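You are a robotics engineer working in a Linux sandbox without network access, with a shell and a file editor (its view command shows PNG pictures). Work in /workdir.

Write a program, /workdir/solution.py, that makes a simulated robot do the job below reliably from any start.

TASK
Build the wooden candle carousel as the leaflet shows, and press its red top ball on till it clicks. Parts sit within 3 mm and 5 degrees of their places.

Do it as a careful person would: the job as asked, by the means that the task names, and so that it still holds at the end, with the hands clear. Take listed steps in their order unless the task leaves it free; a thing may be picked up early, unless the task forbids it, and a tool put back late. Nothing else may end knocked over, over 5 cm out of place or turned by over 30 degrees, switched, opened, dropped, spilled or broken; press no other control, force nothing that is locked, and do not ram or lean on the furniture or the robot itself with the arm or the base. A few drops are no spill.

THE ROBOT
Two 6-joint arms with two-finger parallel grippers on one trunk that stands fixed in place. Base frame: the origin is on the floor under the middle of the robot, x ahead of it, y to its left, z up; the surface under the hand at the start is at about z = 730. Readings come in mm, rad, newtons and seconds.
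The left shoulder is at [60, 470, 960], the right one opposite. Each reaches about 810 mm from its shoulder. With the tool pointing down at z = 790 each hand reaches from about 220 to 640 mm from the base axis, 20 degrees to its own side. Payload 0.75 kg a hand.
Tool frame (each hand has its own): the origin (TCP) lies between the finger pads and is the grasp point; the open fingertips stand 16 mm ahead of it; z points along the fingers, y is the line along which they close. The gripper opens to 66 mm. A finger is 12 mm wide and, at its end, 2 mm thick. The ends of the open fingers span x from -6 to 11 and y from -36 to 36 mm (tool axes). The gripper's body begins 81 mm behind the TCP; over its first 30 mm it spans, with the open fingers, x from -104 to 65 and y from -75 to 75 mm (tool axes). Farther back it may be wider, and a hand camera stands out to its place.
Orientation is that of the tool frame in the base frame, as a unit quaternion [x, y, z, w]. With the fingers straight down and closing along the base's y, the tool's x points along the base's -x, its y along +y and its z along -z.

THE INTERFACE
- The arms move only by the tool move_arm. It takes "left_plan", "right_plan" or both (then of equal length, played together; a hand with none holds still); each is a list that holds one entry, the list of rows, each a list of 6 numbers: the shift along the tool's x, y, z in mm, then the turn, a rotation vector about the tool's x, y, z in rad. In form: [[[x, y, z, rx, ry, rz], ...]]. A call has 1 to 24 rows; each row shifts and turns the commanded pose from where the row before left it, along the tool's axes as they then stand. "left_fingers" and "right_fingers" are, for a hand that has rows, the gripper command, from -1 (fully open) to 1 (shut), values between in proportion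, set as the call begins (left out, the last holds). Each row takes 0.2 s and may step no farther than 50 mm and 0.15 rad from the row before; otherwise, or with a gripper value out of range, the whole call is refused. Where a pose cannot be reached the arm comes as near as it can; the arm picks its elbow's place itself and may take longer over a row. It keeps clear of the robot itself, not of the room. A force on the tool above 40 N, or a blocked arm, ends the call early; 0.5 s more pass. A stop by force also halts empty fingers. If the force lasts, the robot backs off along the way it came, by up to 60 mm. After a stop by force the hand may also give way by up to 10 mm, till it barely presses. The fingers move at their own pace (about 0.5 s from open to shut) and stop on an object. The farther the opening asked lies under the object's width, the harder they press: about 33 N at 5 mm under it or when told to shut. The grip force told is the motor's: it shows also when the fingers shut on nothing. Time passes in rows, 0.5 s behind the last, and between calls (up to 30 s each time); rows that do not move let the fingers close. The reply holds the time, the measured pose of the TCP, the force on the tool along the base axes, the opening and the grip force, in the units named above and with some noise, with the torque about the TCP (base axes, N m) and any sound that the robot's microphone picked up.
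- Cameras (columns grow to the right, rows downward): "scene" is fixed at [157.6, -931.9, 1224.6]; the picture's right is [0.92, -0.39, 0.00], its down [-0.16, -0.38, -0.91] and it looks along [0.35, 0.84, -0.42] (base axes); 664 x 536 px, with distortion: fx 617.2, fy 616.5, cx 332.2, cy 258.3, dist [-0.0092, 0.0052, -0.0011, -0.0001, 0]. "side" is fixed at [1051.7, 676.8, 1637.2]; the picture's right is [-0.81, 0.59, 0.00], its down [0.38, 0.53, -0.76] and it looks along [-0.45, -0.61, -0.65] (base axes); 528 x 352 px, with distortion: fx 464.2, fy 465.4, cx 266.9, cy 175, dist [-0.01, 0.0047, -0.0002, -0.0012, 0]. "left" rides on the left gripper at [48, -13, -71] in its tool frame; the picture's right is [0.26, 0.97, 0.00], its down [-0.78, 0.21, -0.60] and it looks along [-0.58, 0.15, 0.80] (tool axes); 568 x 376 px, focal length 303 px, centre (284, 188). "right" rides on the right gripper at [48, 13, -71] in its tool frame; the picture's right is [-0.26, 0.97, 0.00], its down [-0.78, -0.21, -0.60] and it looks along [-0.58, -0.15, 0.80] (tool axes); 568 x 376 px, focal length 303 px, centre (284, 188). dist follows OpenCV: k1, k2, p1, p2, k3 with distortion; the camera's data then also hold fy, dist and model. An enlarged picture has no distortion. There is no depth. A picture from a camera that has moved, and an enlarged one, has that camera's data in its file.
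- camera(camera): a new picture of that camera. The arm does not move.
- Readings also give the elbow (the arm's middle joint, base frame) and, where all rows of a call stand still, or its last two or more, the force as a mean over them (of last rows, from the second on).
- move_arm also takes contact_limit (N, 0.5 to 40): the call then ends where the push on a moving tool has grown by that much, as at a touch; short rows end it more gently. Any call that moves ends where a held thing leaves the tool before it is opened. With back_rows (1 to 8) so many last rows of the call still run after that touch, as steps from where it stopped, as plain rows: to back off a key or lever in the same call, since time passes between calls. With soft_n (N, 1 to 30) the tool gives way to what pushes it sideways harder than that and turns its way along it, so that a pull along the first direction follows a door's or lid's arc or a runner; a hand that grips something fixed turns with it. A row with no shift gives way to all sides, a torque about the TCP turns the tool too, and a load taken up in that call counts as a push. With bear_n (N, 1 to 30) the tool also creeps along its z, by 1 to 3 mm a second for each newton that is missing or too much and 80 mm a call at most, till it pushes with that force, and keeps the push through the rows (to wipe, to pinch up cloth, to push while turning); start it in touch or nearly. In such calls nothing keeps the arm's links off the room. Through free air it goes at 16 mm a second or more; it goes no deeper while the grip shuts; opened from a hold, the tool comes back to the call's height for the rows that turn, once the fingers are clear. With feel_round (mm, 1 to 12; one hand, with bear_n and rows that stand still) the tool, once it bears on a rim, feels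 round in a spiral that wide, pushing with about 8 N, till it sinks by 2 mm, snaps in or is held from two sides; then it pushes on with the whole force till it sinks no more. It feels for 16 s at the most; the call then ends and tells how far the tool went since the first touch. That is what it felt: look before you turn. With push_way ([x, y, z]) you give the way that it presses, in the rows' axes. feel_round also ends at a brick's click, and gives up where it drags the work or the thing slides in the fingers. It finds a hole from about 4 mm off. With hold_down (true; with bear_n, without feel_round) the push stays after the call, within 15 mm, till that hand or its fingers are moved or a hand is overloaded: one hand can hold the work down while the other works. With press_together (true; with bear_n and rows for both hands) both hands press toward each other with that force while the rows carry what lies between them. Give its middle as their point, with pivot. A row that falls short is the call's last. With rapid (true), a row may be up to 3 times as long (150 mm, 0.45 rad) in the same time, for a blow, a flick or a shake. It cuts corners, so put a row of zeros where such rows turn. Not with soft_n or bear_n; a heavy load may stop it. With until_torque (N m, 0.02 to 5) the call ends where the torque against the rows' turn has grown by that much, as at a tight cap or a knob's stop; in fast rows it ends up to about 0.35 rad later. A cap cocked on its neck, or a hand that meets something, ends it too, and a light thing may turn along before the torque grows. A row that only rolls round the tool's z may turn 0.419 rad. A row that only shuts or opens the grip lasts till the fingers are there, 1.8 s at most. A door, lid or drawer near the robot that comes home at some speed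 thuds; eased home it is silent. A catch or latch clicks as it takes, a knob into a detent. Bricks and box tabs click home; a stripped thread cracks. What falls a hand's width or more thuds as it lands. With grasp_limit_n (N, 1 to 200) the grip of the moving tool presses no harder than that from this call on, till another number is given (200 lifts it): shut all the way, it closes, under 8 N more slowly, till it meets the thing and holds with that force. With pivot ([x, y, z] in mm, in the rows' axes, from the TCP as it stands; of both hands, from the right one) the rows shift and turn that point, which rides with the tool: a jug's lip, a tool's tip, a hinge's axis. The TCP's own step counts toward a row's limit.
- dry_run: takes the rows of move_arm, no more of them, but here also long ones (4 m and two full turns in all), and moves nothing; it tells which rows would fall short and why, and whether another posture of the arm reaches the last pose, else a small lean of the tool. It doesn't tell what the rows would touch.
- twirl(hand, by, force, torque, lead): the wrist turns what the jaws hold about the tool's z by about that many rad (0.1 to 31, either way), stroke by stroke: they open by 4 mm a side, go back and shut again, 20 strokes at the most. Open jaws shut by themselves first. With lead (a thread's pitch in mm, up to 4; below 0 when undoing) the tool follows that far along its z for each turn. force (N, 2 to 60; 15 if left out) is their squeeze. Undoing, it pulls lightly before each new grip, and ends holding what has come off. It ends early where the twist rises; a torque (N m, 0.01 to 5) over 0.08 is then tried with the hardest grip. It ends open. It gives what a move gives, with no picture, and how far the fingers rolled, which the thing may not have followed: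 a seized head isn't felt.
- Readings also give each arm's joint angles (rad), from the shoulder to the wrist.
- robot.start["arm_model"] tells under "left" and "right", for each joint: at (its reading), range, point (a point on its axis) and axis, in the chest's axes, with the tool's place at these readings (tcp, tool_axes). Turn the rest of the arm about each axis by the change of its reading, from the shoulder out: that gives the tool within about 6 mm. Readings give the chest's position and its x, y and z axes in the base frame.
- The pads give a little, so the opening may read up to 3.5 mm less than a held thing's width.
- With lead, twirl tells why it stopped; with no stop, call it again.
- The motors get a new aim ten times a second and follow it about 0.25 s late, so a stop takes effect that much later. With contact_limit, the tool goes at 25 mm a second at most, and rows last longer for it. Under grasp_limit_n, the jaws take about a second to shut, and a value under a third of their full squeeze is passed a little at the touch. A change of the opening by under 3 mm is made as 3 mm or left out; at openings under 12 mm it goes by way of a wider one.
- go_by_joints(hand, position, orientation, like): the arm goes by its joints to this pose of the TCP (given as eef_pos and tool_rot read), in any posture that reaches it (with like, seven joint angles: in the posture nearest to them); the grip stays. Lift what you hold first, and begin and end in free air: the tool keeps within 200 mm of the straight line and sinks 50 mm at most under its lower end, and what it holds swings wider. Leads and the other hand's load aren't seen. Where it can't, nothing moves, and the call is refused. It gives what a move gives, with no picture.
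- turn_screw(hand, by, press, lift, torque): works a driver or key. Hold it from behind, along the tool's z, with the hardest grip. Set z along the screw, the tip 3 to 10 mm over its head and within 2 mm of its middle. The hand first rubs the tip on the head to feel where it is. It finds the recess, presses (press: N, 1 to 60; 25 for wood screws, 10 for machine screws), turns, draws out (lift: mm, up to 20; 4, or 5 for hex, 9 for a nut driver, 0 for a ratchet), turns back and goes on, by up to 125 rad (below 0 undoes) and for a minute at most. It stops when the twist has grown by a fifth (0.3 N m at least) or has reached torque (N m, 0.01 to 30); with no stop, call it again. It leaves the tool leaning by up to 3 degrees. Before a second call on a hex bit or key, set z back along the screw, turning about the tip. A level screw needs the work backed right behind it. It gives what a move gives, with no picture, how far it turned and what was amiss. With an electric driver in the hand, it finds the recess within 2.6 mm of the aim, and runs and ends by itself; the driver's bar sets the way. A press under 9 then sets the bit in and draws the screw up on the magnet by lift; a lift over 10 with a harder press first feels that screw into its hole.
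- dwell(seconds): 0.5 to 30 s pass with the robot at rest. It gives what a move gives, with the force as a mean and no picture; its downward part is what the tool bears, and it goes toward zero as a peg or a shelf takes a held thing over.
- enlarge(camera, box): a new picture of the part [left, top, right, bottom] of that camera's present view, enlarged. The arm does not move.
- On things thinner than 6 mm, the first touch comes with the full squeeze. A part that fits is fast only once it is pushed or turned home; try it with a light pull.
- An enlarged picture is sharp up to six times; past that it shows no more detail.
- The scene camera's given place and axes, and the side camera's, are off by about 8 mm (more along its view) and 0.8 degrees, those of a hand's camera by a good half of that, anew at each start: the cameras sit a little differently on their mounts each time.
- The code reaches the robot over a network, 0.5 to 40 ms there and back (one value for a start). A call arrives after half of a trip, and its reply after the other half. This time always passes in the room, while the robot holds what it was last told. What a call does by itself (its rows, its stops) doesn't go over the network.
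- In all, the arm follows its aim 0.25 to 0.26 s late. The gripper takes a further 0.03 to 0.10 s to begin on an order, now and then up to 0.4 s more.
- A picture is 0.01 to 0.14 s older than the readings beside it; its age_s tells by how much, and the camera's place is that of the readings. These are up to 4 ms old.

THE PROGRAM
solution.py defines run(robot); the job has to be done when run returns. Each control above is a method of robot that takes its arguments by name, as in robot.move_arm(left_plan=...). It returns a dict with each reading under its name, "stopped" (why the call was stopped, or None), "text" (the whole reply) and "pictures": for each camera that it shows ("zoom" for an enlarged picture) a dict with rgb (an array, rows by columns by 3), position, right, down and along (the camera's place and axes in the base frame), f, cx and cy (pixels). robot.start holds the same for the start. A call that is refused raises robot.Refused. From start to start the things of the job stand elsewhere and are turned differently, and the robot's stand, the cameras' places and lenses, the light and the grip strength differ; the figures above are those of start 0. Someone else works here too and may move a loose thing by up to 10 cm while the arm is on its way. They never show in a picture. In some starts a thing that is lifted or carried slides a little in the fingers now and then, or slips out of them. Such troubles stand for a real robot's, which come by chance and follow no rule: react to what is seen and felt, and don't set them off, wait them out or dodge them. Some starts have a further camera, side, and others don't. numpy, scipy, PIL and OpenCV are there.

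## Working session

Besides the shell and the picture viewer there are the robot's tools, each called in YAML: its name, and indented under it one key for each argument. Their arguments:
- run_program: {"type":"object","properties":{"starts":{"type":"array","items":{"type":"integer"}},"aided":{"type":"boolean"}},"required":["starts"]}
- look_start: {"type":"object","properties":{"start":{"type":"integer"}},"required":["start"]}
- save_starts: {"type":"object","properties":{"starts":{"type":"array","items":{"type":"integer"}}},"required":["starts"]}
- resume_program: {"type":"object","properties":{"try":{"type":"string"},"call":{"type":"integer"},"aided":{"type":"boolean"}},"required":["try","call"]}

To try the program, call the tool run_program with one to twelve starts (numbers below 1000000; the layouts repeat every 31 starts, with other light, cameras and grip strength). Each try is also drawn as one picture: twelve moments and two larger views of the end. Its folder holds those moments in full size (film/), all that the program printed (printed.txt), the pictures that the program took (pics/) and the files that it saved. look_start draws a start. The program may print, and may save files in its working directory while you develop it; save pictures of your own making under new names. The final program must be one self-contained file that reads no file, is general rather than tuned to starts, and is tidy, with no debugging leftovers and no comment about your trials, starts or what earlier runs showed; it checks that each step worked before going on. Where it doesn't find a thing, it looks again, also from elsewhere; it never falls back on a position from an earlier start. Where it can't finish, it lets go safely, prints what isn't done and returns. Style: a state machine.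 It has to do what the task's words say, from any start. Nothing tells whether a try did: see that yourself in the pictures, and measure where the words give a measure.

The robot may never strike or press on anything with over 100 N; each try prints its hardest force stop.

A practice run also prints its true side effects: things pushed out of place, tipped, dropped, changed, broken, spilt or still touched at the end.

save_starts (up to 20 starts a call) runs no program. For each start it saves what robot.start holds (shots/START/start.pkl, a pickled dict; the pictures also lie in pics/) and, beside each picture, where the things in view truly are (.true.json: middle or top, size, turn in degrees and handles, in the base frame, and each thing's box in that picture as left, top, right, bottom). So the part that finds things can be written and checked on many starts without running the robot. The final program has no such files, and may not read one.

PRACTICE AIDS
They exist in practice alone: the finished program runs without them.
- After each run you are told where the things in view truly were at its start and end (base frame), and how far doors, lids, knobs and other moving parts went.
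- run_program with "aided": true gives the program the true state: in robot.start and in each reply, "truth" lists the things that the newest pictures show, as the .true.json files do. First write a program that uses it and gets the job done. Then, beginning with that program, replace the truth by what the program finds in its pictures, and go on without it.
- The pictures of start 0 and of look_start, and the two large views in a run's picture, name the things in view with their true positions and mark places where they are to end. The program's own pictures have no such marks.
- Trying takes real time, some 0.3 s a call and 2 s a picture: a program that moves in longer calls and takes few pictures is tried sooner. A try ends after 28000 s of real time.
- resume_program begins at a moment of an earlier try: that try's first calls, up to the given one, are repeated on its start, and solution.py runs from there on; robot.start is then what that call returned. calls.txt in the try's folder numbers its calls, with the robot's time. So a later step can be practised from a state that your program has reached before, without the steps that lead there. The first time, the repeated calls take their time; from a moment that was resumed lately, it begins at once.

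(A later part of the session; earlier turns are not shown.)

```bash
cd /workdir; cat dev/a_geom.py dev/c_parts.py dev/e_arm.py
```

```text
"""Builds the wooden candle carousel with two arms, guided by their cameras."""
import cv2
import numpy as np
from scipy.sparse.csgraph import dijkstra
from scipy.spatial import ConvexHull, cKDTree
from scipy.spatial.distance import cdist
from scipy.spatial.transform import Rotation

X, Y, Z = np.eye(3)
DEG = np.pi / 180
HANDS = ("left", "right")


# ---------------------------------------------------------------- geometry

def unit(v):
    v = np.asarray(v, float)
    return v / np.maximum(np.linalg.norm(v, axis=-1, keepdims=True), 1e-12)


def turn(vector):
    """Rotation matrix of one rotation vector, or of each of many."""
    return Rotation.from_rotvec(np.reshape(vector, (-1, 3))).as_matrix().reshape(np.shape(vector) + (3,))


def rotvec(R):
    return Rotation.from_matrix(R.reshape(-1, 3, 3)).as_rotvec().reshape(R.shape[:-1])


def pose(p=(0, 0, 0), R=np.eye(3)):
    p, R = np.asarray(p, float), np.asarray(R, float)
    T = np.zeros(np.broadcast_shapes(p.shape[:-1], R.shape[:-2]) + (4, 4))
    T[..., :3, :3], T[..., :3, 3], T[..., 3, 3] = R, p, 1
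    return T


def tidy(T):
    """The same pose, rid of rounding errors."""
    return pose(T[:3, 3], turn(rotvec(T[:3, :3])))


def inv(T):
    Rt = np.swapaxes(T[..., :3, :3], -1, -2)
    return pose(-(Rt @ T[..., :3, 3:])[..., 0], Rt)


def apply(T, points):
    """One point or a list of them, placed by one pose or by each of many."""
    moved = np.atleast_2d(points) @ np.swapaxes(T[..., :3, :3], -1, -2) + T[..., None, :3, 3]
    return moved if np.ndim(points) > 1 else moved[..., 0, :]


def shifted(T, d):
    return pose(T[..., :3, 3] + d, T[..., :3, :3])


def spin(angle):
    return pose(R=turn(np.multiply.outer(angle, Z)))


def nudged(T, step, about):
    """T shifted by step[:3] and turned by step[3:] about a point, all in world axes."""
    R = turn(step[..., 3:])
    return pose(about + step[..., :3] - (R @ about[..., None])[..., 0], R) @ T


def step_between(A, B, about):
    """The step for which nudged(A, step, about) is B."""
    D = B @ inv(A)
    shift = (D[..., :3, :3] @ about[..., None])[..., 0] + D[..., :3, 3] - about
    return np.concatenate([shift, rotvec(D[..., :3, :3])], -1)


def swing(a, b):
    """The shortest rotation that takes direction a to direction b."""
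    axis = np.cross(a, b)
    if np.linalg.norm(axis) < 1e-9:
        axis = np.cross(a, [0.36, 0.48, 0.8]) * 1e-9
    return turn(unit(axis * 1e6) * np.arctan2(np.linalg.norm(axis), np.dot(a, b)))


def angle_between(a, b):
    return np.arccos(np.clip(np.sum(unit(a) * unit(b), -1), -1, 1))


def wrap(angle, period=2 * np.pi):
    return (angle + period / 2) % period - period / 2


def heading(T):
    return np.arctan2(T[..., 1, 0], T[..., 0, 0])


def polar(radius, angle, z=0.0):
    return np.stack(np.broadcast_arrays(radius * np.cos(angle), radius * np.sin(angle), z), -1)


def first(entry):
    return entry[0]


def grid(*values):
    """Every combination of the values, as one flat array for each."""
    return [v.ravel() for v in np.meshgrid(*values, indexing="ij")]


# ---------------------------------------------------------------- kinematics
# Joints: waist, shoulder, elbow, forearm roll, wrist pitch, wrist roll. The left
# arm's readings are mirrored on input, so that one set of formulas serves both.

UPPER_ARM, UPPER_BEND, FOREARM, HAND_LENGTH = 305.94, 0.19740, 300.0, 199.7
Q_MIN = np.array([-2.0, -1.75, 0.25, -3.0, 0.12, -3.0])       # the wrist stays bent to one side
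Q_MAX = np.array([2.0, 1.19, 3.0, 3.0, 2.15, 3.0])
MIRROR = {"left": np.array([-1, 1, 1, -1, 1, -1]), "right": np.ones(6)}


def axis_turn(axis, angle):
    c, s = np.cos(angle), np.sin(angle)
    i, j = (axis + 1) % 3, (axis + 2) % 3
    R = np.zeros(np.shape(angle) + (3, 3))
    R[..., axis, axis], R[..., i, i], R[..., j, j], R[..., j, i], R[..., i, j] = 1, c, c, s, -s
    return R


def chain(shoulder, q):
    """Tool pose, joint points and joint axes at the angles q (one posture or many)."""
    q = np.moveaxis(np.asarray(q, float), -1, 0)
    waist = axis_turn(2, q[0])
    elbow = shoulder + UPPER_ARM * (waist @ axis_turn(1, q[1] + UPPER_BEND))[..., 2]
    fore = waist @ axis_turn(1, q[1] + q[2] - np.pi / 2)
    wrist = elbow + FOREARM * fore[..., 0]
    rolled = fore @ axis_turn(0, q[3])
    R = rolled @ axis_turn(1, q[4]) @ axis_turn(0, q[5]) @ axis_turn(1, np.pi / 2)
    root = shoulder + 0 * elbow
    points = np.stack([root, root, elbow, wrist, wrist, wrist], -2)
    axes = np.stack([waist[..., 2], waist[..., 1], waist[..., 1], fore[..., 0], rolled[..., 1], R[..., 2]], -2)
    return pose(wrist + HAND_LENGTH * R[..., 2], R), points, axes


def forward(shoulder, q):
    return chain(shoulder, q)[0]


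def jacobian(shoulder, q):
    T, points, axes = chain(shoulder, q)
    return np.vstack([np.cross(axes, T[:3, 3] - points).T, axes.T])


def inverse(shoulder, T):
    """Joint angles for tool poses; NaN if out of reach."""
    d = T[..., :3, 3] - HAND_LENGTH * T[..., :3, 2] - shoulder
    reach = np.linalg.norm(d, axis=-1)
    with np.errstate(invalid="ignore"):
        at_shoulder = np.arccos((UPPER_ARM ** 2 + reach ** 2 - FOREARM ** 2) / (2 * UPPER_ARM * reach))
        at_elbow = np.arccos((UPPER_ARM ** 2 + FOREARM ** 2 - reach ** 2) / (2 * UPPER_ARM * FOREARM))
    q0 = np.arctan2(d[..., 1], d[..., 0])
    q1 = np.arccos(d[..., 2] / reach) - at_shoulder - UPPER_BEND
    q2 = np.pi - at_elbow + UPPER_BEND
    fore = axis_turn(2, q0) @ axis_turn(1, q1 + q2 - np.pi / 2)
    M = np.swapaxes(fore, -1, -2) @ T[..., :3, :3] @ axis_turn(1, -np.pi / 2)
    q3 = np.arctan2(M[..., 1, 0], -M[..., 2, 0])
    q4 = np.arccos(np.clip(M[..., 0, 0], -1, 1))
    q5 = np.arctan2(M[..., 0, 1], M[..., 0, 2])
    return np.stack([q0, q1, q2, q3, q4, q5], -1)


# ---------------------------------------------------------------- the things (mm)
# Each part's frame has z up as it is built in, with the origin at its foot; a
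# vane's origin is where its peg meets its stem, with x toward the blade.

THIRDS = np.arange(3) * 120 * DEG
SIXTHS = np.arange(6) * 60 * DEG
TABLE, TRAY_TOP, BASE_TOP = 730.0, 8.0, 16.0
SOCKET_RING, CUP_RING, PEG_RING, SLOT_RING = 58.0, 75.0, 26.0, 17.8


def arc(r, z, radius, start, stop, n=4):
    return [(r + radius * np.cos(a), z + radius * np.sin(a)) for a in np.linspace(start, stop, n + 1) * DEG]


def mirrored(points, axis):
    """The points together with their images in the plane across an axis."""
    return np.vstack([points, np.multiply(points, 1 - 2 * axis)])


def base_shape():
    shape = Shape().lathe([(0, 0)] + arc(88.6, 6.4, 6.4, -90, -22.5, 3) + [(95, 6.4, ANY)]
                          + arc(88.4, 9.4, 6.6, 0, 90) + [(0, 16)], WOOD, sides=200)
    shape.lathe([(13, 16), (11.9, 16), (11.9, 28), (4.4, 28), (3.2, 26.8), (3.2, 23)], BRASS)
    for a in THIRDS:
        shape.lathe([(11, 16, ANY), (9.95, 16), (9.95, 28), (5.15, 28), (4.2, 27, ANY), (4.2, 23)], WOOD, polar(SOCKET_RING, a))
        shape.lathe([(11.8, 16), (14.45, 17.8), (9.75, 17.8), (9.75, 29), (8.35, 29), (7.3, 28), (7.3, 24)], BRASS,
                    polar(CUP_RING, a + np.pi))
    return shape.done()


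def turntable_shape():
    shape = Shape().lathe([(0, 0), (2, 0), (3, 1), (3, 10.2)], ANY, sides=24)
    shape.lathe([(0, 10.2)] + arc(38.4, 11.7, 1.5, -90, 0, 3) + arc(38.4, 16.3, 1.5, 0, 90, 3) + [(0, 17.8)], WHITE, sides=120)
    shape.lathe([(5, 17.8), (5, 153.8), (2.8, 153.8, ANY), (2.8, 179.5, ANY), (1.8, 180.5, ANY), (0, 180.5)], WOOD,
                sides=32, crease=60 * DEG)
    for a in THIRDS:
        shape.lathe([(2.95, 17.8), (2.95, 24), (2, 25), (0, 25)], WOOD, polar(PEG_RING, a), sides=24, crease=60 * DEG)
    return shape.done()


def tree_shape():
    tiers = [(10, 11.1), (11, 11.7), (7.65, 23.5), (10.1, 23.55), (5.45, 34.5), (8.2, 34.55), (3.3, 45.5), (5.4, 45.55), (0, 59)]
    return Shape().lathe([(0, 0, ANY), (7.8, 0, ANY), (7.8, 11.1)] + tiers, GREEN).done()


def post_shape():
    lower = [(0, 0), (3, 0), (4, 1), (4, 9.55), (7.05, 9.55), (7.05, 14.5), (7.05, 17.5), (7.05, 21.9),
             (5.1, 24.9), (6.8, 29.1), (5.1, 33.2), (6.4, 51.8), (7.15, 70.5)]
    profile = lower + [(r, 144 - z) for r, z in lower[::-1]]
    for band in (5, 12, 19):
        profile[band] += (ANY,)
    return Shape().lathe(profile, WOOD, sides=32, crease=60 * DEG).done()


def frame_shape():
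    shape = Shape().lathe([(7.15, 0), (16, 0), (16, 10), (7.15, 10), (6, 9)], WOOD, sides=60)
    for a in THIRDS:
        shape.lathe([(5.65, 0), (12, 0), (12, 10), (5.65, 10), (4.5, 9)], WOOD, polar(SOCKET_RING, a), sides=60)
        shape.bar((9, -7.9, 0), (51, 7.9, 10), 0.5, WOOD, spin(a))
        shape.patch(apply(spin(a), [(19, -2, 10), (43, -2, 10), (43, 2, 10), (19, 2, 10)]), Z, ANY, WOOD)
    level = shape.edges[:, :3] * [1, 1, 0] + 5 * Z
    holes = np.array([0 * Z] + [polar(SOCKET_RING, a) for a in THIRDS]) + 5 * Z
    by_hole = np.linalg.norm(level[:, None] - holes, axis=2).min(1) < 7.4
    shape.edges = shape.edges[~shape.inside(level, -0.7).any(1) | by_hole | (shape.edges[:, 14] == ANY)]
    return shape.done()


def candle_shape():
    return Shape().lathe([(0, 0), (6, 0), (6.95, 1), (6.95, 61.8), (2, 69.8), (0, 69.8)], RED, crease=60 * DEG).done()


def hub_shape():
    shape = Shape().lathe([(0, 0), (26, 0), (27, 1), (27, 17), (26, 18), (2.9, 18, BLACK), (2.9, 13)], RED, sides=100, crease=60 * DEG)
    for a in SIXTHS:
        shape.patch(apply(spin(a), [(12.6, -3.2, 18), (23, -3.2, 18), (23, 3.2, 18), (12.6, 3.2, 18)]), Z, ANY, RED)
    return shape.done()


def vane_shape():
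    shape = Shape().bar((-6.2, -6.1, 0), (33.8, 6.1, 9.45), 0.5, WOOD).bar((-5, -3, -11), (5, 3, 1), 0.5, WOOD)
    outline = [(x, y, 1.07) for x, y in [(32.7, 8)] + arc(88.5, 11.1, 8.1, 0, 100, 5)]
    return shape.solid(apply(pose(4.75 * Z, turn(26.7 * DEG * X)), mirrored(mirrored(outline, Y), Z)), WOOD).done()


def ball_shape():
    return Shape().lathe([(0, 0), (7.05, 0), (7.05, 13.1)] + arc(0, 21.4, 10.9, -45, 90, 15), RED, crease=60 * DEG).done()


def tray_shape():
    shape = Shape().bar((-150, -130, 0), (150, 130, TRAY_TOP), 1.0, ANY, pitch=2.0)
    shape.skin = shape.skin[:0]                        # clearance takes a tray's board as a raised floor
    return shape


def stand_tray_shape():
    """The tray in which the candles, the posts and the turntable stand, beside the frame's rails."""
    shape = tray_shape()
    for at in [(x, y) for x in (-110, -45) for y in (-80, 0, 80)]:
        shape.lathe([(10, 8), (10, 18.5), (0, 18.5)], ANY, at, sides=24)
    shape.lathe([(14, 8), (14, 19), (0, 19)], ANY, (90, -75), sides=24)
    for x in (40, 100):
        shape.bar((x - 3, -16, 8), (x + 3, 120, 16), 0.3, ANY)
    return shape.done()


def rack_tray_shape():
    """The tray with the rack for the vanes and the pegs for the trees."""
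    shape = tray_shape()
    shape.bar((-138, 95, 8), (138, 113, 24), 0.3, ANY).bar((-138, 26, 8), (138, 32, 20), 0.3, ANY)
    for at in [(45, -100), (45, -45), (105, -72)]:
        shape.lathe([(2.5, 8), (2.5, 12.5), (0, 12.5)], ANY, at, sides=12)
    return shape.done()


def leaflet_shape():
    return Shape().bar((0, -213, -3), (300, 213, 0), 0.3, WHITE, pose(2 * Z, turn(-61.5 * DEG * Y)), pitch=2.5).done()


SHAPES = {"base": base_shape(), "turntable": turntable_shape(), "tree": tree_shape(), "post": post_shape(),
          "frame": frame_shape(), "candle": candle_shape(), "hub": hub_shape(), "vane": vane_shape(),
          "ball": ball_shape(), "stand tray": stand_tray_shape(), "rack tray": rack_tray_shape(),
          "leaflet": leaflet_shape()}


# ---------------------------------------------------------------- the arms

SHOULDERS = {"left": np.array([60.0, 470, 960]), "right": np.array([60.0, -470, 960])}
TIP, PAD_X, OPEN = 16.0, 3.5, 66.0      # fingertips ahead of the TCP, their middle beside it, widest opening


def finger_section(depth):
    """A finger's extent at a depth behind its tip: along x, and outward from the tip's inner face."""
    return (np.interp(depth, [0, 66, 89], [-1.4, -28.5, -20]), np.interp(depth, [0, 48, 66, 89], [8.4, 18, 27.5, 20]),
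            0.11 * depth, np.interp(depth, [0, 46, 76], [1.6, 23, 27.5]))


def finger_shape(side):
    """The front of a finger as its own camera sees it."""
    sections = [(depth, finger_section(depth)) for depth in (0, 40)]
    shape = Shape().solid([(x, side * y, 14.5 - depth) for depth, s in sections for x in s[:2] for y in s[2:]], BLACK)
    shape.edges = shape.edges[shape.edges[:, 2] > -24]
    shape.edges[:, 13] = OUTLINE
    return shape.done()


def hand_spheres():
    """Spheres (x, y, z, radius) that fill the shut hand, and the way each one moves as the fingers open."""
    rows = []
    for depth in (1, 3.5, 6.5, 10, 14.5, 20, 27, 36, 48, 62, 78):
        x0, x1, y0, y1 = finger_section(depth)
        r = (y1 - y0) / 2
        for x in np.linspace(x0 + 0.8 * r, x1 - 0.8 * r, 4 if depth < 7 or depth > 50 else 3):
            rows += [(x, side * (y0 + r), TIP - depth, r, side) for side in (-1, 1)]
    rows += [(x, y, -87, 16, 0) for x in (-8, 8) for y in np.linspace(-63, 63, 7)]
    rows += [(x, side * y, z, r, 0) for side in (-1, 1) for x, y, z, r in
             [(-26, 18, -100, 16), (22, 16, -96, 14), (52, 16, -86, 13), (-80, 8, -120, 21), (-97, 8, -110, 20)]]
    rows += [(-10, 0, -120, 30, 0), (-52, 0, -122, 20, 0), (0, 0, -160, 40, 0), (0, 0, -200, 40, 0)]
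    return np.array(rows)


HAND_SPHERES = hand_spheres()
FOREARM_STOPS, UPPER_ARM_STOPS = np.linspace(0, 0.85, 7)[:, None], np.linspace(0, 0.8, 5)[:, None]
RADII = np.r_[HAND_SPHERES[:, 3], [36] * len(FOREARM_STOPS), [48] * len(UPPER_ARM_STOPS)]
STIFFNESS = np.array([43, 265, 227, 10.4, 37, 10.4])              # of the joints, in N m a rad
PLAY_OF_JOINTS = np.array([3.1, 12.3, 5.3, 3.4, 4.4, 4.5]) / 1000   # half of each one's dead band, unloaded
JITTER = np.repeat([0.8, 0.0025], 3)                              # of the pose at which the motors aim
JOINT_SETS = np.column_stack(grid(*[[0, 1]] * 6))[1:]
LOCAL_SPREAD = np.array([0.9, 0.9, 0.9, 0.003, 0.003, 0.003])    # what the calibration leaves unexplained


def hand_points(width):
    return HAND_SPHERES[:, :3] + np.outer(HAND_SPHERES[:, 4], Y) * width / 2


def picture_pose(picture):
    R = Rotation.from_matrix(np.c_[picture["right"], picture["down"], picture["along"]]).as_matrix()
    return pose(picture["position"], R)


class Setback(Exception):
    """A step did not go as planned."""


class Arm:
    """One arm: where its hand truly is, and moves that allow for the friction in its joints."""

    # Calibration: joint offsets, the shift and turn of the arm's root, and those of the hand on the wrist.
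    SPREAD = np.r_[[0.02, 0.015, 0.015, 0.06, 0.03, 0.035], [15, 15, 4], [0.008] * 3, [1.0] * 3, [0.008] * 3]
    # Servo: the shift and turn of the true command from the one reckoned, and each joint's play and bias.
    SERVO_SPREAD = np.r_[[3] * 3, [0.006] * 3, [0.001, 0.003, 0.002, 0.001, 0.001, 0.001], [0.0005, 0.003, 0.002, 0.002, 0.002, 0.001]]

    def __init__(self, robot, hand):
        self.robot, self.hand, self.shoulder = robot, hand, SHOULDERS[hand]
        self.errors, self.doubt = np.zeros(18), np.diag(self.SPREAD ** 2)
        self.outlooks = []                             # postures from which it has looked over the table
        self.touch_up = np.eye(4)                      # what the latest pictures added to the calibration
        self.read(robot.start)
        self.way = np.zeros(6)                         # which way each joint is being driven
        self.play, self.bias, self.servo_doubt = PLAY_OF_JOINTS.copy(), np.zeros(6), np.diag(self.SERVO_SPREAD ** 2)
        self.command = self.q + 0.8 * self.lead(self.q, 0)
        self.mount = inv(forward(self.shoulder, self.q)) @ picture_pose(robot.start["pictures"][hand])
        self.hold = None                               # how it holds a part

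    @property
    def held(self):
        return self.hold and self.hold.part

    @property
    def grip(self):
        """The held part's pose in the tool's frame."""
        return inv(self.hold.T)

    def read(self, reply):
        """Takes the joint angles from a reply, sharpened by the finer reading of the tool's pose."""
        q = np.delete(reply[self.hand + "_joint angles"], 2) * MIRROR[self.hand]
        T = pose(reply[self.hand + "_eef_pos"], Rotation.from_quat(reply[self.hand + "_tool_rot"]).as_matrix())
        weight = 1 / np.repeat([0.08, 0.0007], 3)
        A = np.vstack([jacobian(self.shoulder, q) * weight[:, None], np.eye(6) / 0.0006])
        miss = step_between(forward(self.shoulder, q), T, T[:3, 3]) * weight
        self.q = q + np.linalg.lstsq(A, np.r_[miss, np.zeros(6)], rcond=None)[0]
        self.width = reply[self.hand + "_width"]

    # ---- where the hand is

    def model(self, q, errors):
        flange = nudged(forward(self.shoulder, q + errors[..., :6]), errors[..., 6:12], self.shoulder)
        return flange @ pose(errors[..., 12:15], turn(errors[..., 15:]))

    def slopes(self, q, about):
        """How the tool's pose, taken about a point, changes with each calibration value."""
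        varied = self.model(q, self.errors + 1e-5 * np.eye(18))
        return step_between(self.model(q, self.errors), varied, about).T / 1e-5

    @property
    def tool(self):
        return self.touch_up @ self.model(self.q, self.errors)

    def solve(self, T):
        """The joint readings at which the tool has these poses."""
        wrist = pose(self.errors[12:15], turn(self.errors[15:]))
        root = self.touch_up @ nudged(np.eye(4), self.errors[6:12], self.shoulder)
        return inverse(self.shoulder, inv(root) @ T @ inv(wrist)) - self.errors[:6]

    def strain(self, q):
        """How awkward postures are: 0 when easy, about 1 for each joint near its limit, infinite beyond."""
        wrist_out = UPPER_ARM * np.sin(q[..., 1:2] + UPPER_BEND) + FOREARM * np.sin(q[..., 1:2] + q[..., 2:3])
        room = np.concatenate([np.minimum(q - Q_MIN, Q_MAX - q) / [0.3, 0.2, 0.5, 0.5, 0.4, 0.5], wrist_out / 100 - 1.1], -1)
        with np.errstate(invalid="ignore"):
            cost = np.sum(np.maximum(1 - room, 0) ** 2, -1) * 2 + 0.03 * q[..., 3] ** 2 + 0.01 * q[..., 5] ** 2
            return np.where(np.all(room > 0.08, -1), cost, np.inf)

    def points(self, q, width):
        """The centres of the spheres that fill the arm, in one posture or many."""
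        _, joints, _ = chain(self.shoulder, q + self.errors[:6])
        root, elbow, wrist = (joints[..., k:k + 1, :] + self.errors[6:9] for k in (0, 2, 3))
        hand = apply(self.touch_up @ self.model(q, self.errors), hand_points(width))
        return np.concatenate([hand, elbow + FOREARM_STOPS * (wrist - elbow), root + UPPER_ARM_STOPS * (elbow - root)], -2)

    def spheres(self):
        return np.c_[self.points(self.q, self.width), RADII]

    def camera(self):
        """The prior on the pose of the hand's camera."""
        body, about = Body(self.hand, None, self.tool @ self.mount), self.tool[:3, 3]
        J = self.slopes(self.q, about)
        prior = Prior(body, 0, 0, about)
        prior.root = np.linalg.cholesky(J @ self.doubt @ J.T + np.diag(LOCAL_SPREAD ** 2))
        return prior

    def sighted(self, prior):
        """Takes the camera's fitted pose as true for the moves that follow, and betters the calibration by it."""
        camera, before = prior.body, self.errors
        J = self.slopes(self.q, prior.about)
        expected = J @ self.doubt @ J.T + np.diag(LOCAL_SPREAD ** 2)
        gain = self.doubt @ J.T @ np.linalg.inv(expected)
        for _ in range(3):
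            miss = step_between(self.model(self.q, self.errors) @ self.mount, camera.T, prior.about)
            self.errors = before + gain @ (miss + J @ (self.errors - before))
        self.doubt = self.doubt - gain @ (expected - camera.spread) @ gain.T + np.diag((0.015 * self.SPREAD) ** 2)
        self.touch_up = camera.T @ inv(self.model(self.q, self.errors) @ self.mount)

    # ---- moves

    def lead(self, q, way):
        """How far the command must lie from each joint to drive it this way, or with 0 to leave it at rest."""
        T, points, axes = chain(self.shoulder, q)
        weights = [(7.8, (points[1] + points[2]) / 2, 2), (6.9, (points[2] + points[3]) / 2, 3), (2.9, points[3], 4),
                   (7.4, apply(T, [-15, 0, -115]), 6)]
        load = sum(w * np.cross(axes, points - p)[:, 2] * (np.arange(6) < n) for w, p, n in weights) / 1000
        return way * (self.play + abs(load) * [0, 0.001, 0.0007, 0, 0, 0]) - load * [0, 0.0031, 0.0013, 0.011, 0.0035, 0] + self.bias

    def learn(self, driven):
        """Betters the servo's values by where the driven joints have come to."""
        J = jacobian(self.shoulder, self.command)
        to_joints = np.linalg.inv(J)
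        about_shoulder = np.eye(6)
        about_shoulder[:3, 3:] = np.cross(np.eye(3), forward(self.shoulder, self.command)[:3, 3] - self.shoulder).T
        H = np.c_[to_joints @ about_shoulder, -np.diag(self.way), -np.eye(6)]
        noise = (to_joints * JITTER ** 2) @ to_joints.T + 1e-6 * np.eye(6)
        miss = (self.q + self.lead(self.q, self.way) - self.command)[driven]
        expected = (H @ self.servo_doubt @ H.T + noise)[np.ix_(driven, driven)]
        if miss @ np.linalg.solve(expected, miss) < 60:
            gain = self.servo_doubt @ H[driven].T @ np.linalg.inv(expected)
            change = gain @ miss
            self.command, self.play, self.bias = self.command + H[:, :6] @ change[:6], self.play + change[6:12], self.bias + change[12:]
            self.servo_doubt = self.servo_doubt - gain @ expected @ gain.T
        self.servo_doubt += np.diag((0.05 * self.SERVO_SPREAD) ** 2)

    def send(self, commands, **options):
        """Takes the command through these joint angles, one row each."""
        for k in range(0, len(commands), 24):
            batch = commands[k:k + 24]
            poses = forward(self.shoulder, np.vstack([self.command, batch]))
            steps = inv(poses[:-1]) @ poses[1:]
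            rows = np.c_[steps[:, :3, 3], rotvec(steps[:, :3, :3])]
            reply = self.robot.move_arm(**{self.hand + "_plan": [rows.tolist()]}, **options)
            self.read(reply)
            said(self, reply)  #dev
            self.command = batch[-1].copy()
            if reply["stopped"] or "out of reach" in reply["text"]:
                self.command, self.servo_doubt = self.q.copy(), np.diag((2 * self.SERVO_SPREAD) ** 2)
                raise Setback(f"the {self.hand} arm stopped: {reply['stopped'] or 'out of reach'}")
        return reply

    def follow(self, path, pace=44.0, free=True, **options):
        """Moves the joints from where they are through the given readings, at most `pace` mm a row."""
        path = np.vstack([self.q, path])
        poses = forward(self.shoulder, path)
        between = step_between(poses[:-1], poses[1:], poses[:-1, :3, 3])
        effort = np.max([np.linalg.norm(between[:, :3], axis=1) / pace, np.linalg.norm(between[:, 3:], axis=1) / 0.11,
                         abs(np.diff(path, axis=0)).max(1) / 0.14], 0)
        along = np.r_[0, np.cumsum(effort + 1e-9)]
        stops = np.linspace(0, along[-1], int(along[-1]) + 2)
        path = np.column_stack([np.interp(stops, along, joint) for joint in path.T])
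        steps = np.diff(path, axis=0)
        ways = np.sign(steps) * (abs(steps) > 0.0004 / len(steps))
        leads = np.array([self.lead(q, way) for q, way in zip(path[1:], ways)])
        slack = leads[0] - (self.command - self.q)
        commands = np.vstack([self.command + 0.8 * slack, path[1:] + leads])[int(len(steps) == 1):]
        reply = self.send(self.within_rows(commands), **options)
        self.way = ways[-1]
        logged(self, path, 1, free)  #dev
        driven = self.way * (path[-1] - path[max(len(path) - 4, 0)]) > 0.0025
        if free and driven.any():
            self.learn(driven)
        return reply

    def within_rows(self, commands):
        """The same commands, with any step that is too long for a row split up."""
        commands = np.vstack([self.command, commands])
        poses = forward(self.shoulder, commands)
        steps = step_between(poses[:-1], poses[1:], poses[:-1, :3, 3])
        counts = np.maximum(np.linalg.norm(steps[:, :3], axis=1) / 49, np.linalg.norm(steps[:, 3:], axis=1) / 0.147)
        return np.vstack([np.linspace(a, b, int(n) + 2)[1:] for a, b, n in zip(commands, commands[1:], counts)])

    def line(self, start, goal):
        """Joint readings along the straight way between two poses of the tool."""
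        step = step_between(start, goal, start[:3, 3])
        count = int(np.linalg.norm(step * [1, 1, 1, 100, 100, 100]) / 6) + 2
        return self.solve(nudged(start, np.linspace(0, 1, count)[1:, None] * step, start[:3, 3]))

    def glide(self, goal, pace=12.0, **options):
        """Moves the tool straight to a pose nearby."""
        path = self.line(self.tool, goal)
        if not np.all((path > Q_MIN - 0.04) & (path < Q_MAX + 0.04)) or abs(np.diff(np.vstack([self.q, path]), axis=0)).max() > 0.5:
            raise Setback(f"the {self.hand} arm cannot reach there")
        return self.follow(path, pace, **options)

    def edge(self, goal, point, free=True):
        """One short move toward a pose, true at a point that rides with the tool.

        Only those joints are driven that do more good than their jitter does harm; friction holds the rest."""
        here, weight = apply(self.tool @ inv(goal), point), np.array([1, 1, 0.6, 45, 45, 45])
        miss = step_between(self.tool, goal, here) * weight
        J = self.slopes(self.q, here)[:, :6] * weight[:, None] * JOINT_SETS[:, None]
        steps = np.linalg.pinv(J, 1e-3) @ miss
        jitter = np.sum((J @ np.linalg.inv(jacobian(self.shoulder, self.q)) * JITTER) ** 2, (1, 2))
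        doubt = np.sum(np.sum(J ** 2, 1) * (self.play * np.where(steps * self.way > 0, 0.1, 0.3)) ** 2, 1)
        left = np.sum(((J @ steps[..., None])[..., 0] - miss) ** 2, 1)
        step = steps[np.argmin(left + 0.6 * jitter + doubt + 0.03 * JOINT_SETS.sum(1))]
        if abs(step).max() > 0.3 or np.any((self.q + step < Q_MIN - 0.04) | (self.q + step > Q_MAX + 0.04)):
            raise Setback(f"the {self.hand} arm cannot reach there")
        self.follow([self.q + step], 8.0, free)

    def reach(self, goal, point, within):
        """Glides to a pose, and edges on while a point that rides with the tool misses its place."""
        self.glide(goal, 8.0)
        for _ in range(3):
            if np.linalg.norm(apply(self.tool @ inv(goal), point) - point) > within:
                self.edge(goal, point)

    def push(self, force, point, rows=5):
        """Leans on a point with a force (N) for a moment, and tells what was heard."""
        J = jacobian(self.shoulder, self.q)
        torque = J.T @ np.r_[force, np.cross(point - self.tool[:3, 3], force)] / 1000
        lean = torque / STIFFNESS
        start = self.command
        pressed = self.q + self.lead(self.q, np.clip(lean / 0.004, -1, 1)) + lean
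        heard = self.send(self.within_rows(np.vstack([np.linspace(start, pressed, rows), pressed, pressed])))["text"]
        eased = self.q + self.lead(self.q, 0)
        return heard + self.send(self.within_rows(np.linspace(pressed, eased, 3)))["text"]

    def fingers(self, width, rows=1):
        """Sets the opening while the arm stands still; 0 shuts the fingers on what is between them."""
        self.send(np.tile(self.command, (rows, 1)), **self.opening(width))

    def opening(self, width):
        return {self.hand + "_fingers": float(np.clip(1 - 2 * width / OPEN, -1, 1))}
```

```bash
cd /workdir; cat dev/f_space.py dev/g_room.py
```

```text
# ---------------------------------------------------------------- free space

REST = np.array([0.0, -0.55, 1.65, 0.0, 1.5, 0.0])
ROBOT_STAND = np.column_stack(grid(np.arange(0, 161, 20), np.arange(-600, 601, 20), [790, 835]))
# Far from the fingertips the hand's place is less sure, so a gap there counts for less.
SURENESS = 1 / (1 + np.r_[np.linalg.norm(HAND_SPHERES[:, :3] - TIP * Z, axis=1), [250] * (len(RADII) - len(HAND_SPHERES))] / 100)


class Space:
    """The room as it stands, for one arm to move in."""

    def __init__(self, room, arm, without=(), mind_other_arm=True):
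        self.room, self.arm = room, arm
        other = room.other(arm)
        bodies = [b for b in room.bodies() if b is not arm.held and b not in without]
        self.cloud = cKDTree(np.vstack([apply(b.T, b.shape.skin) for b in bodies] + [ROBOT_STAND]))
        self.spheres = other.spheres() if mind_other_arm else np.c_[other.points(REST, OPEN), RADII]

    def gaps(self, points, radii):
        """How far spheres lie from the things, the table and the other arm."""
        flat, radii = points.reshape(-1, 3), np.broadcast_to(radii, points.shape[:-1]).ravel()
        gap = np.minimum(self.cloud.query(flat, distance_upper_bound=90)[0], flat[:, 2] - self.room.floor(flat, radii))
        near = cdist(flat, self.spheres[-16:, :3]).min(1) < 260
        if near.any():
            gap[near] = np.minimum(gap[near], (cdist(flat[near], self.spheres[:, :3]) - self.spheres[:, 3]).min(1))
        return (gap - radii).reshape(points.shape[:-1])

    def clearance(self, q, width, load=None):
        """The least gap (mm) round the arm, and round the points of a load in its tool's frame, in each posture."""
        points = self.arm.points(q, width)
        gap = (self.gaps(points, RADII) * SURENESS).min(-1)
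        bracket, forearm = points[..., len(HAND_SPHERES) - 14:len(HAND_SPHERES) - 4, None, :], points[..., None, -9:-5, :]
        gap = np.minimum(gap, np.linalg.norm(bracket - forearm, axis=-1).min((-1, -2)) - 48)
        if load is not None:
            gap = np.minimum(gap, self.gaps(apply(self.arm.touch_up @ self.arm.model(q, self.arm.errors), load), 2.0).min(-1))
        return gap

    def route(self, goal, width, margin=12.0):
        """Postures that lead from the arm's present one to the goal with room to spare."""
        arm = self.arm
        load = None if arm.held is None else apply(arm.grip, arm.held.shape.skin[::4])
        nodes = [arm.q, goal, REST]
        for q in (arm.q, goal, (arm.q + goal) / 2):
            T = arm.model(q, arm.errors)
            nodes += [q + lift * np.array([0, -1, bend, 0, 0, 0]) for lift in (0.15, 0.35, 0.6) for bend in (0, 1)]
            nodes += [arm.solve(shifted(T, d)) for d in (50 * Z, 110 * Z, -60 * T[:3, 2], 60 * (Z - T[:3, 2]))]
        nodes = np.array(nodes[:2] + [q for q in nodes[2:] if np.isfinite(arm.strain(q))])
        gaps = self.clearance(nodes, width, load)
        keep = (gaps > margin) | (np.arange(len(nodes)) < 2)
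        nodes, needs = nodes[keep], np.minimum(gaps[keep] - 1.0, margin)
        places = arm.model(nodes, arm.errors)[:, :3, 3]
        lengths = np.maximum(cdist(places, places), 300 * cdist(nodes, nodes, "chebyshev")) + 25
        clear = set()
        while True:
            total, previous = dijkstra(lengths, indices=0, return_predecessors=True)
            if np.isinf(total[1]):
                raise Setback(f"no free way for the {arm.hand} arm")
            chain_back = [1]
            while chain_back[-1]:
                chain_back.append(previous[chain_back[-1]])
            for a, b in zip(chain_back[1:], chain_back):
                share = np.linspace(0, 1, int(lengths[a, b] / 10))
                need = np.minimum(np.minimum(needs[a] + 0.1 * share * lengths[a, b], needs[b] + 0.1 * (1 - share) * lengths[a, b]), margin)
                if (a, b) not in clear and np.any(self.clearance(nodes[a] + np.outer(share, nodes[b] - nodes[a]), width, load) < need):
                    lengths[a, b] = lengths[b, a] = np.inf
                    break
                clear.add((a, b))
            else:
                stops = nodes[chain_back[::-1]]
                return np.vstack([np.linspace(a, b, 12)[1:] for a, b in zip(stops, stops[1:])])


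# ---------------------------------------------------------------- the room

FINGERS = {side: finger_shape(side) for side in (-1, 1)}
FURNITURE = {"stand tray": (-20, -252, 0), "rack tray": (-20, 252, 0), "leaflet": (172, 191, 0)}   # beside the base
SIGHT = unit([0, -0.27, 1])          # the direction in a hand's camera that the fingers leave free
FLAT = np.array([1, 1, 1e-3])        # spreads of a thing that stands on the table: shifts, and turns
UPRIGHT = np.array([1e-4, 1e-4, 1])


class Room:
    """What is known of the things and the cameras, and the looking that keeps it up to date."""

    def __init__(self, robot):
        self.robot = robot
        self.arms = [Arm(robot, hand) for hand in HANDS]
        self.lenses = robot.start["pictures"]
        self.fixed = [Body(name, None, picture_pose(picture)) for name, picture in self.lenses.items() if name not in HANDS]
        self.base, self.furniture, self.parts = None, {}, []

    def other(self, arm):
        return self.arms[1 - self.arms.index(arm)]

    def bodies(self):
        """Everything known, with what is held placed by its hand."""
        for arm in self.arms:
            if arm.held is not None:
                arm.held.T = arm.tool @ arm.grip
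        return [self.base, *self.furniture.values(), *self.parts]

    def built(self, kind):
        """The built-in things of a kind."""
        return [self.base] if kind == "base" else [part for part in self.parts if part.name == kind and part.place]

    def riders(self, host):
        """The built-in parts that move with a thing."""
        direct = [part for part in self.parts if part.place and part.place.host == host.name]
        return direct + [rider for part in direct for rider in self.riders(part)]

    def spin(self, host, angle):
        """Notes that a thing has turned about its axis."""
        Prior(host, 0, 0, riders=self.riders(host)).put(host.T @ spin(angle))

    def seat(self, place):
        """The pose of a part in this place."""
        return self.built(place.host)[0].T @ place.T

    def floor(self, points, margin=0.0):
        """The height of the table or the tray under each point."""
        height = np.full(len(points), TABLE)
        for name in ("stand tray", "rack tray"):
            local = abs(apply(inv(self.furniture[name].T), points))
            height[np.maximum(local[:, 0] - 150, local[:, 1] - 130) < margin + 1] += TRAY_TOP
        height[np.linalg.norm((points - self.base.p)[:, :2], axis=1) < 90] += BASE_TOP
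        return height

    def travel(self, arm, goal, width=None, without=(), alone=False):
        """Takes an arm to a posture by a free way. If it is to be alone there, the other arm makes room."""
        other, opening = self.other(arm), max(arm.width, width or 0)
        if not np.all(np.isfinite(goal)):
            raise Setback(f"the {arm.hand} arm cannot reach there")
        if alone and (cdist(arm.points(goal, OPEN), other.points(other.q, OPEN)) - RADII - RADII[:, None]).min() < 45:
            self.travel(other, REST)
        arm.touch_up = np.eye(4)
        try:
            path = Space(self, arm, without).route(goal, opening)
        except Setback:
            if not alone:
                raise
            self.travel(other, REST)
            path = Space(self, arm, without).route(goal, opening, 6.0)
        arm.follow(path, 44.0 if arm.held is None else 32.0, **({} if width is None else arm.opening(width)))

    # ---- pictures

    def shoot(self, camera, middle=None, radius=None):
        """A view from a camera: all that it sees, or enlarged round a point."""
        lens = self.lenses[camera.name]
        at = half = np.array(lens["rgb"].shape[1::-1]) / 2
        if middle is not None:
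            local = apply(inv(camera.T), middle)
            whole, half = 2 * half, half * np.clip(lens["f"] * radius / local[2] / half[1], 1 / 6, 1)
            at = np.clip([lens["cx"], lens["cy"]] + lens["f"] * local[:2] / local[2], half, whole - half)
        box = np.r_[at - half, at + half].round().astype(int).tolist()
        picture = self.robot.enlarge(camera=camera.name, box=box)["pictures"]["zoom"]
        return View(picture, camera, np.vstack([arm.spheres() for arm in self.arms]))

    def framed(self, camera, point):
        lens, local = self.lenses[camera.name], apply(inv(camera.T), point)
        return np.all(abs(lens["f"] * local[:2]) < np.multiply([lens["cx"], lens["cy"]], local[2]))

    def in_sight(self, eye, points, spheres, bodies):
        """The share of the points that no sphere and no body hides from an eye."""
        rays, to = points - eye, spheres[:, :3] - eye
        along = np.clip(rays @ to.T / np.sum(rays ** 2, 1)[:, None], 0, 1)
        apart = np.linalg.norm(along[..., None] * rays[:, None] - to, axis=2) - spheres[:, 3]
        hidden = (apart[:, np.linalg.norm(to, axis=1) > 25] < 1).any(1)
        for body in bodies:
            back = inv(body.T)
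            hidden |= body.shape.hides(apply(back, eye), apply(back, points), 1.0)
        return 1 - hidden.mean()

    def fixed_views(self, middle, radius, points, without=()):
        """Enlarged views, and priors, from those fixed cameras that can see enough of the points."""
        spheres = np.vstack([arm.spheres() for arm in self.arms])
        bodies = [b for b in self.bodies() if b not in without]
        views, priors = [], []
        for fixed in self.fixed:
            if self.framed(fixed, middle) and self.in_sight(fixed.p, points, spheres, bodies) > 0.4:
                camera = Body(fixed.name, None, fixed.T)
                views.append(self.shoot(camera, middle, radius))
                priors.append(Prior(camera, 0.4, 0.002, self.base.p))
        return views, priors

    def viewpoints(self, arm, target, distances, elevations):
        """Postures in which the arm's camera looks at a target; with the eye's place and the strain of each."""
        distance, elevation, azimuth, roll = grid(distances, np.multiply(elevations, DEG), np.arange(24) * 15 * DEG, np.arange(8) * 45 * DEG)
        eyes = target + polar(distance * np.cos(elevation), azimuth, distance * np.sin(elevation))
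        R = axis_turn(2, azimuth) @ axis_turn(1, -np.pi / 2 - elevation) @ axis_turn(2, roll) @ swing(SIGHT, Z)
        q = arm.solve(pose(eyes, R) @ inv(arm.mount))
        strain = arm.strain(q)
        keep = np.isfinite(strain)
        return q[keep], eyes[keep], strain[keep]

    # ---- getting to know the room

    def find_mount(self, arm):
        """Finds where a hand's camera sits, from the outlines of the fingers."""
        camera = Body(arm.hand, None, arm.mount)
        prior = Prior(camera, 4.5, 0.008)
        for width in (OPEN, 24, OPEN):
            if abs(arm.width - width) > 2:
                arm.fingers(width, 3)
            view = View(self.robot.camera(camera=arm.hand)["pictures"][arm.hand], camera)
            fingers = [Body("finger", shape, pose(side * arm.width / 2 * Y)) for side, shape in FINGERS.items()]
            if camera.spread is None:
                hunt([view], fingers, prior, fingers, 3000)
            refine([view], fingers, [prior], fingers, (10, 6, 3))
            prior = Prior(camera, 0, 0)
            prior.root = np.linalg.cholesky(camera.spread * 2)
        arm.mount = camera.T
        return agreement([view], fingers, fingers)[0]

    def find_base(self, camera):
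        """Finds the base, the trays and the leaflet with a fixed camera, and tells how well they agree."""
        guess = np.array([480, -70, TABLE])
        self.base = Body("base", SHAPES["base"], pose(guess))
        self.furniture = {name: Body(name, SHAPES[name], pose(guess + at)) for name, at in FURNITURE.items()}
        bodies, given = self.bodies(), camera.T.copy()
        wide = self.shoot(camera)
        hunt([wide], bodies, Prior(camera, [70, 90, 4], [0.005, 0.005, 0.04], guess), draws=8000)
        hunt([wide], [self.base], Prior(camera, [10, 10, 2], [0.003, 0.003, 0.03], guess))
        fit = self.place_camera(camera)
        step, about = step_between(camera.T, given, camera.p) * [1, 1, 0, 0, 0, 1], camera.p
        for body in [camera] + bodies:
            body.T = nudged(body.T, step, about)
        return fit

    def place_camera(self, camera):
        """Fits a fixed camera to the base, and tells how well it agrees."""
        close, bodies = self.shoot(camera, self.base.middle, 125), self.bodies()
        for shift, tilt in (([12, 12, 45], 0.016), ([2, 2, 25], 0.016)):
            prior = Prior(camera, shift, tilt, self.base.p, camera.T[:3, :3])
            hunt([close], [self.base], prior, bodies, 4000)
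            refine([close], [self.base], [prior], bodies, (10, 5, 3))
        return agreement([close], [self.base], bodies)[0]

    def fixed_survey(self):
        """Views of the whole table from the fixed cameras."""
        return [self.shoot(camera, apply(self.base.T, [20, y, 40]), 210) for camera in self.fixed for y in (-260, 0, 260)]

    def place_furniture(self, views):
        bodies = self.bodies()
        for body in self.furniture.values():
            hunt(views, [body], Prior(body, 9 * FLAT, 0.025 * UPRIGHT), bodies)
        self.adjust(views)

    def adjust(self, views):
        """Fits the cameras of the views, the furniture and the loose parts together."""
        bodies = self.bodies()
        priors = [Prior(camera, 3, 0.006, self.base.p) for camera in dict.fromkeys(view.camera for view in views)]
        priors += [Prior(body, 4, 0.015) if name == "leaflet" else Prior(body, 4 * FLAT, 0.015 * UPRIGHT)
                   for name, body in self.furniture.items()]
        refine(views, bodies, priors + [Prior(part, 1.5, 0.03) for part in self.parts], bodies, (6, 3, 3))

    def overlook(self, arm, target):
        """Takes a hand high over a place, in a new posture, and returns its views from there."""
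        q, eyes, cost = self.viewpoints(arm, target, [300, 380], [50, 65, 80])
        cost += (eyes[:, 2] < 1020) * 10 + 0.1 * abs(q - arm.q).max(1)
        for earlier in arm.outlooks:
            cost += 1.5 * np.exp(-np.sum(((q - earlier) / [0.5, 1, 1, 0.7, 1, 1.5]) ** 2, 1))
        space = Space(self, arm)
        for k in np.argsort(cost)[:200]:
            if arm.points(q[k], OPEN)[:, 2].min() > 945 and space.clearance(q[k], OPEN) > 15:
                self.travel(arm, q[k], OPEN)
                break
        arm.outlooks.append(arm.q)
        prior, bodies = arm.camera(), self.bodies()
        views = [self.shoot(prior.body), self.shoot(prior.body, target, 140)]
        hunt(views[:1], bodies, prior, bodies, 4000)
        refine(views, bodies, [prior], bodies, (8, 5, 3, 3))
        if agreement(views[:1], bodies, bodies)[0] < 0.4:
            return []
        arm.sighted(prior)
        return views
```

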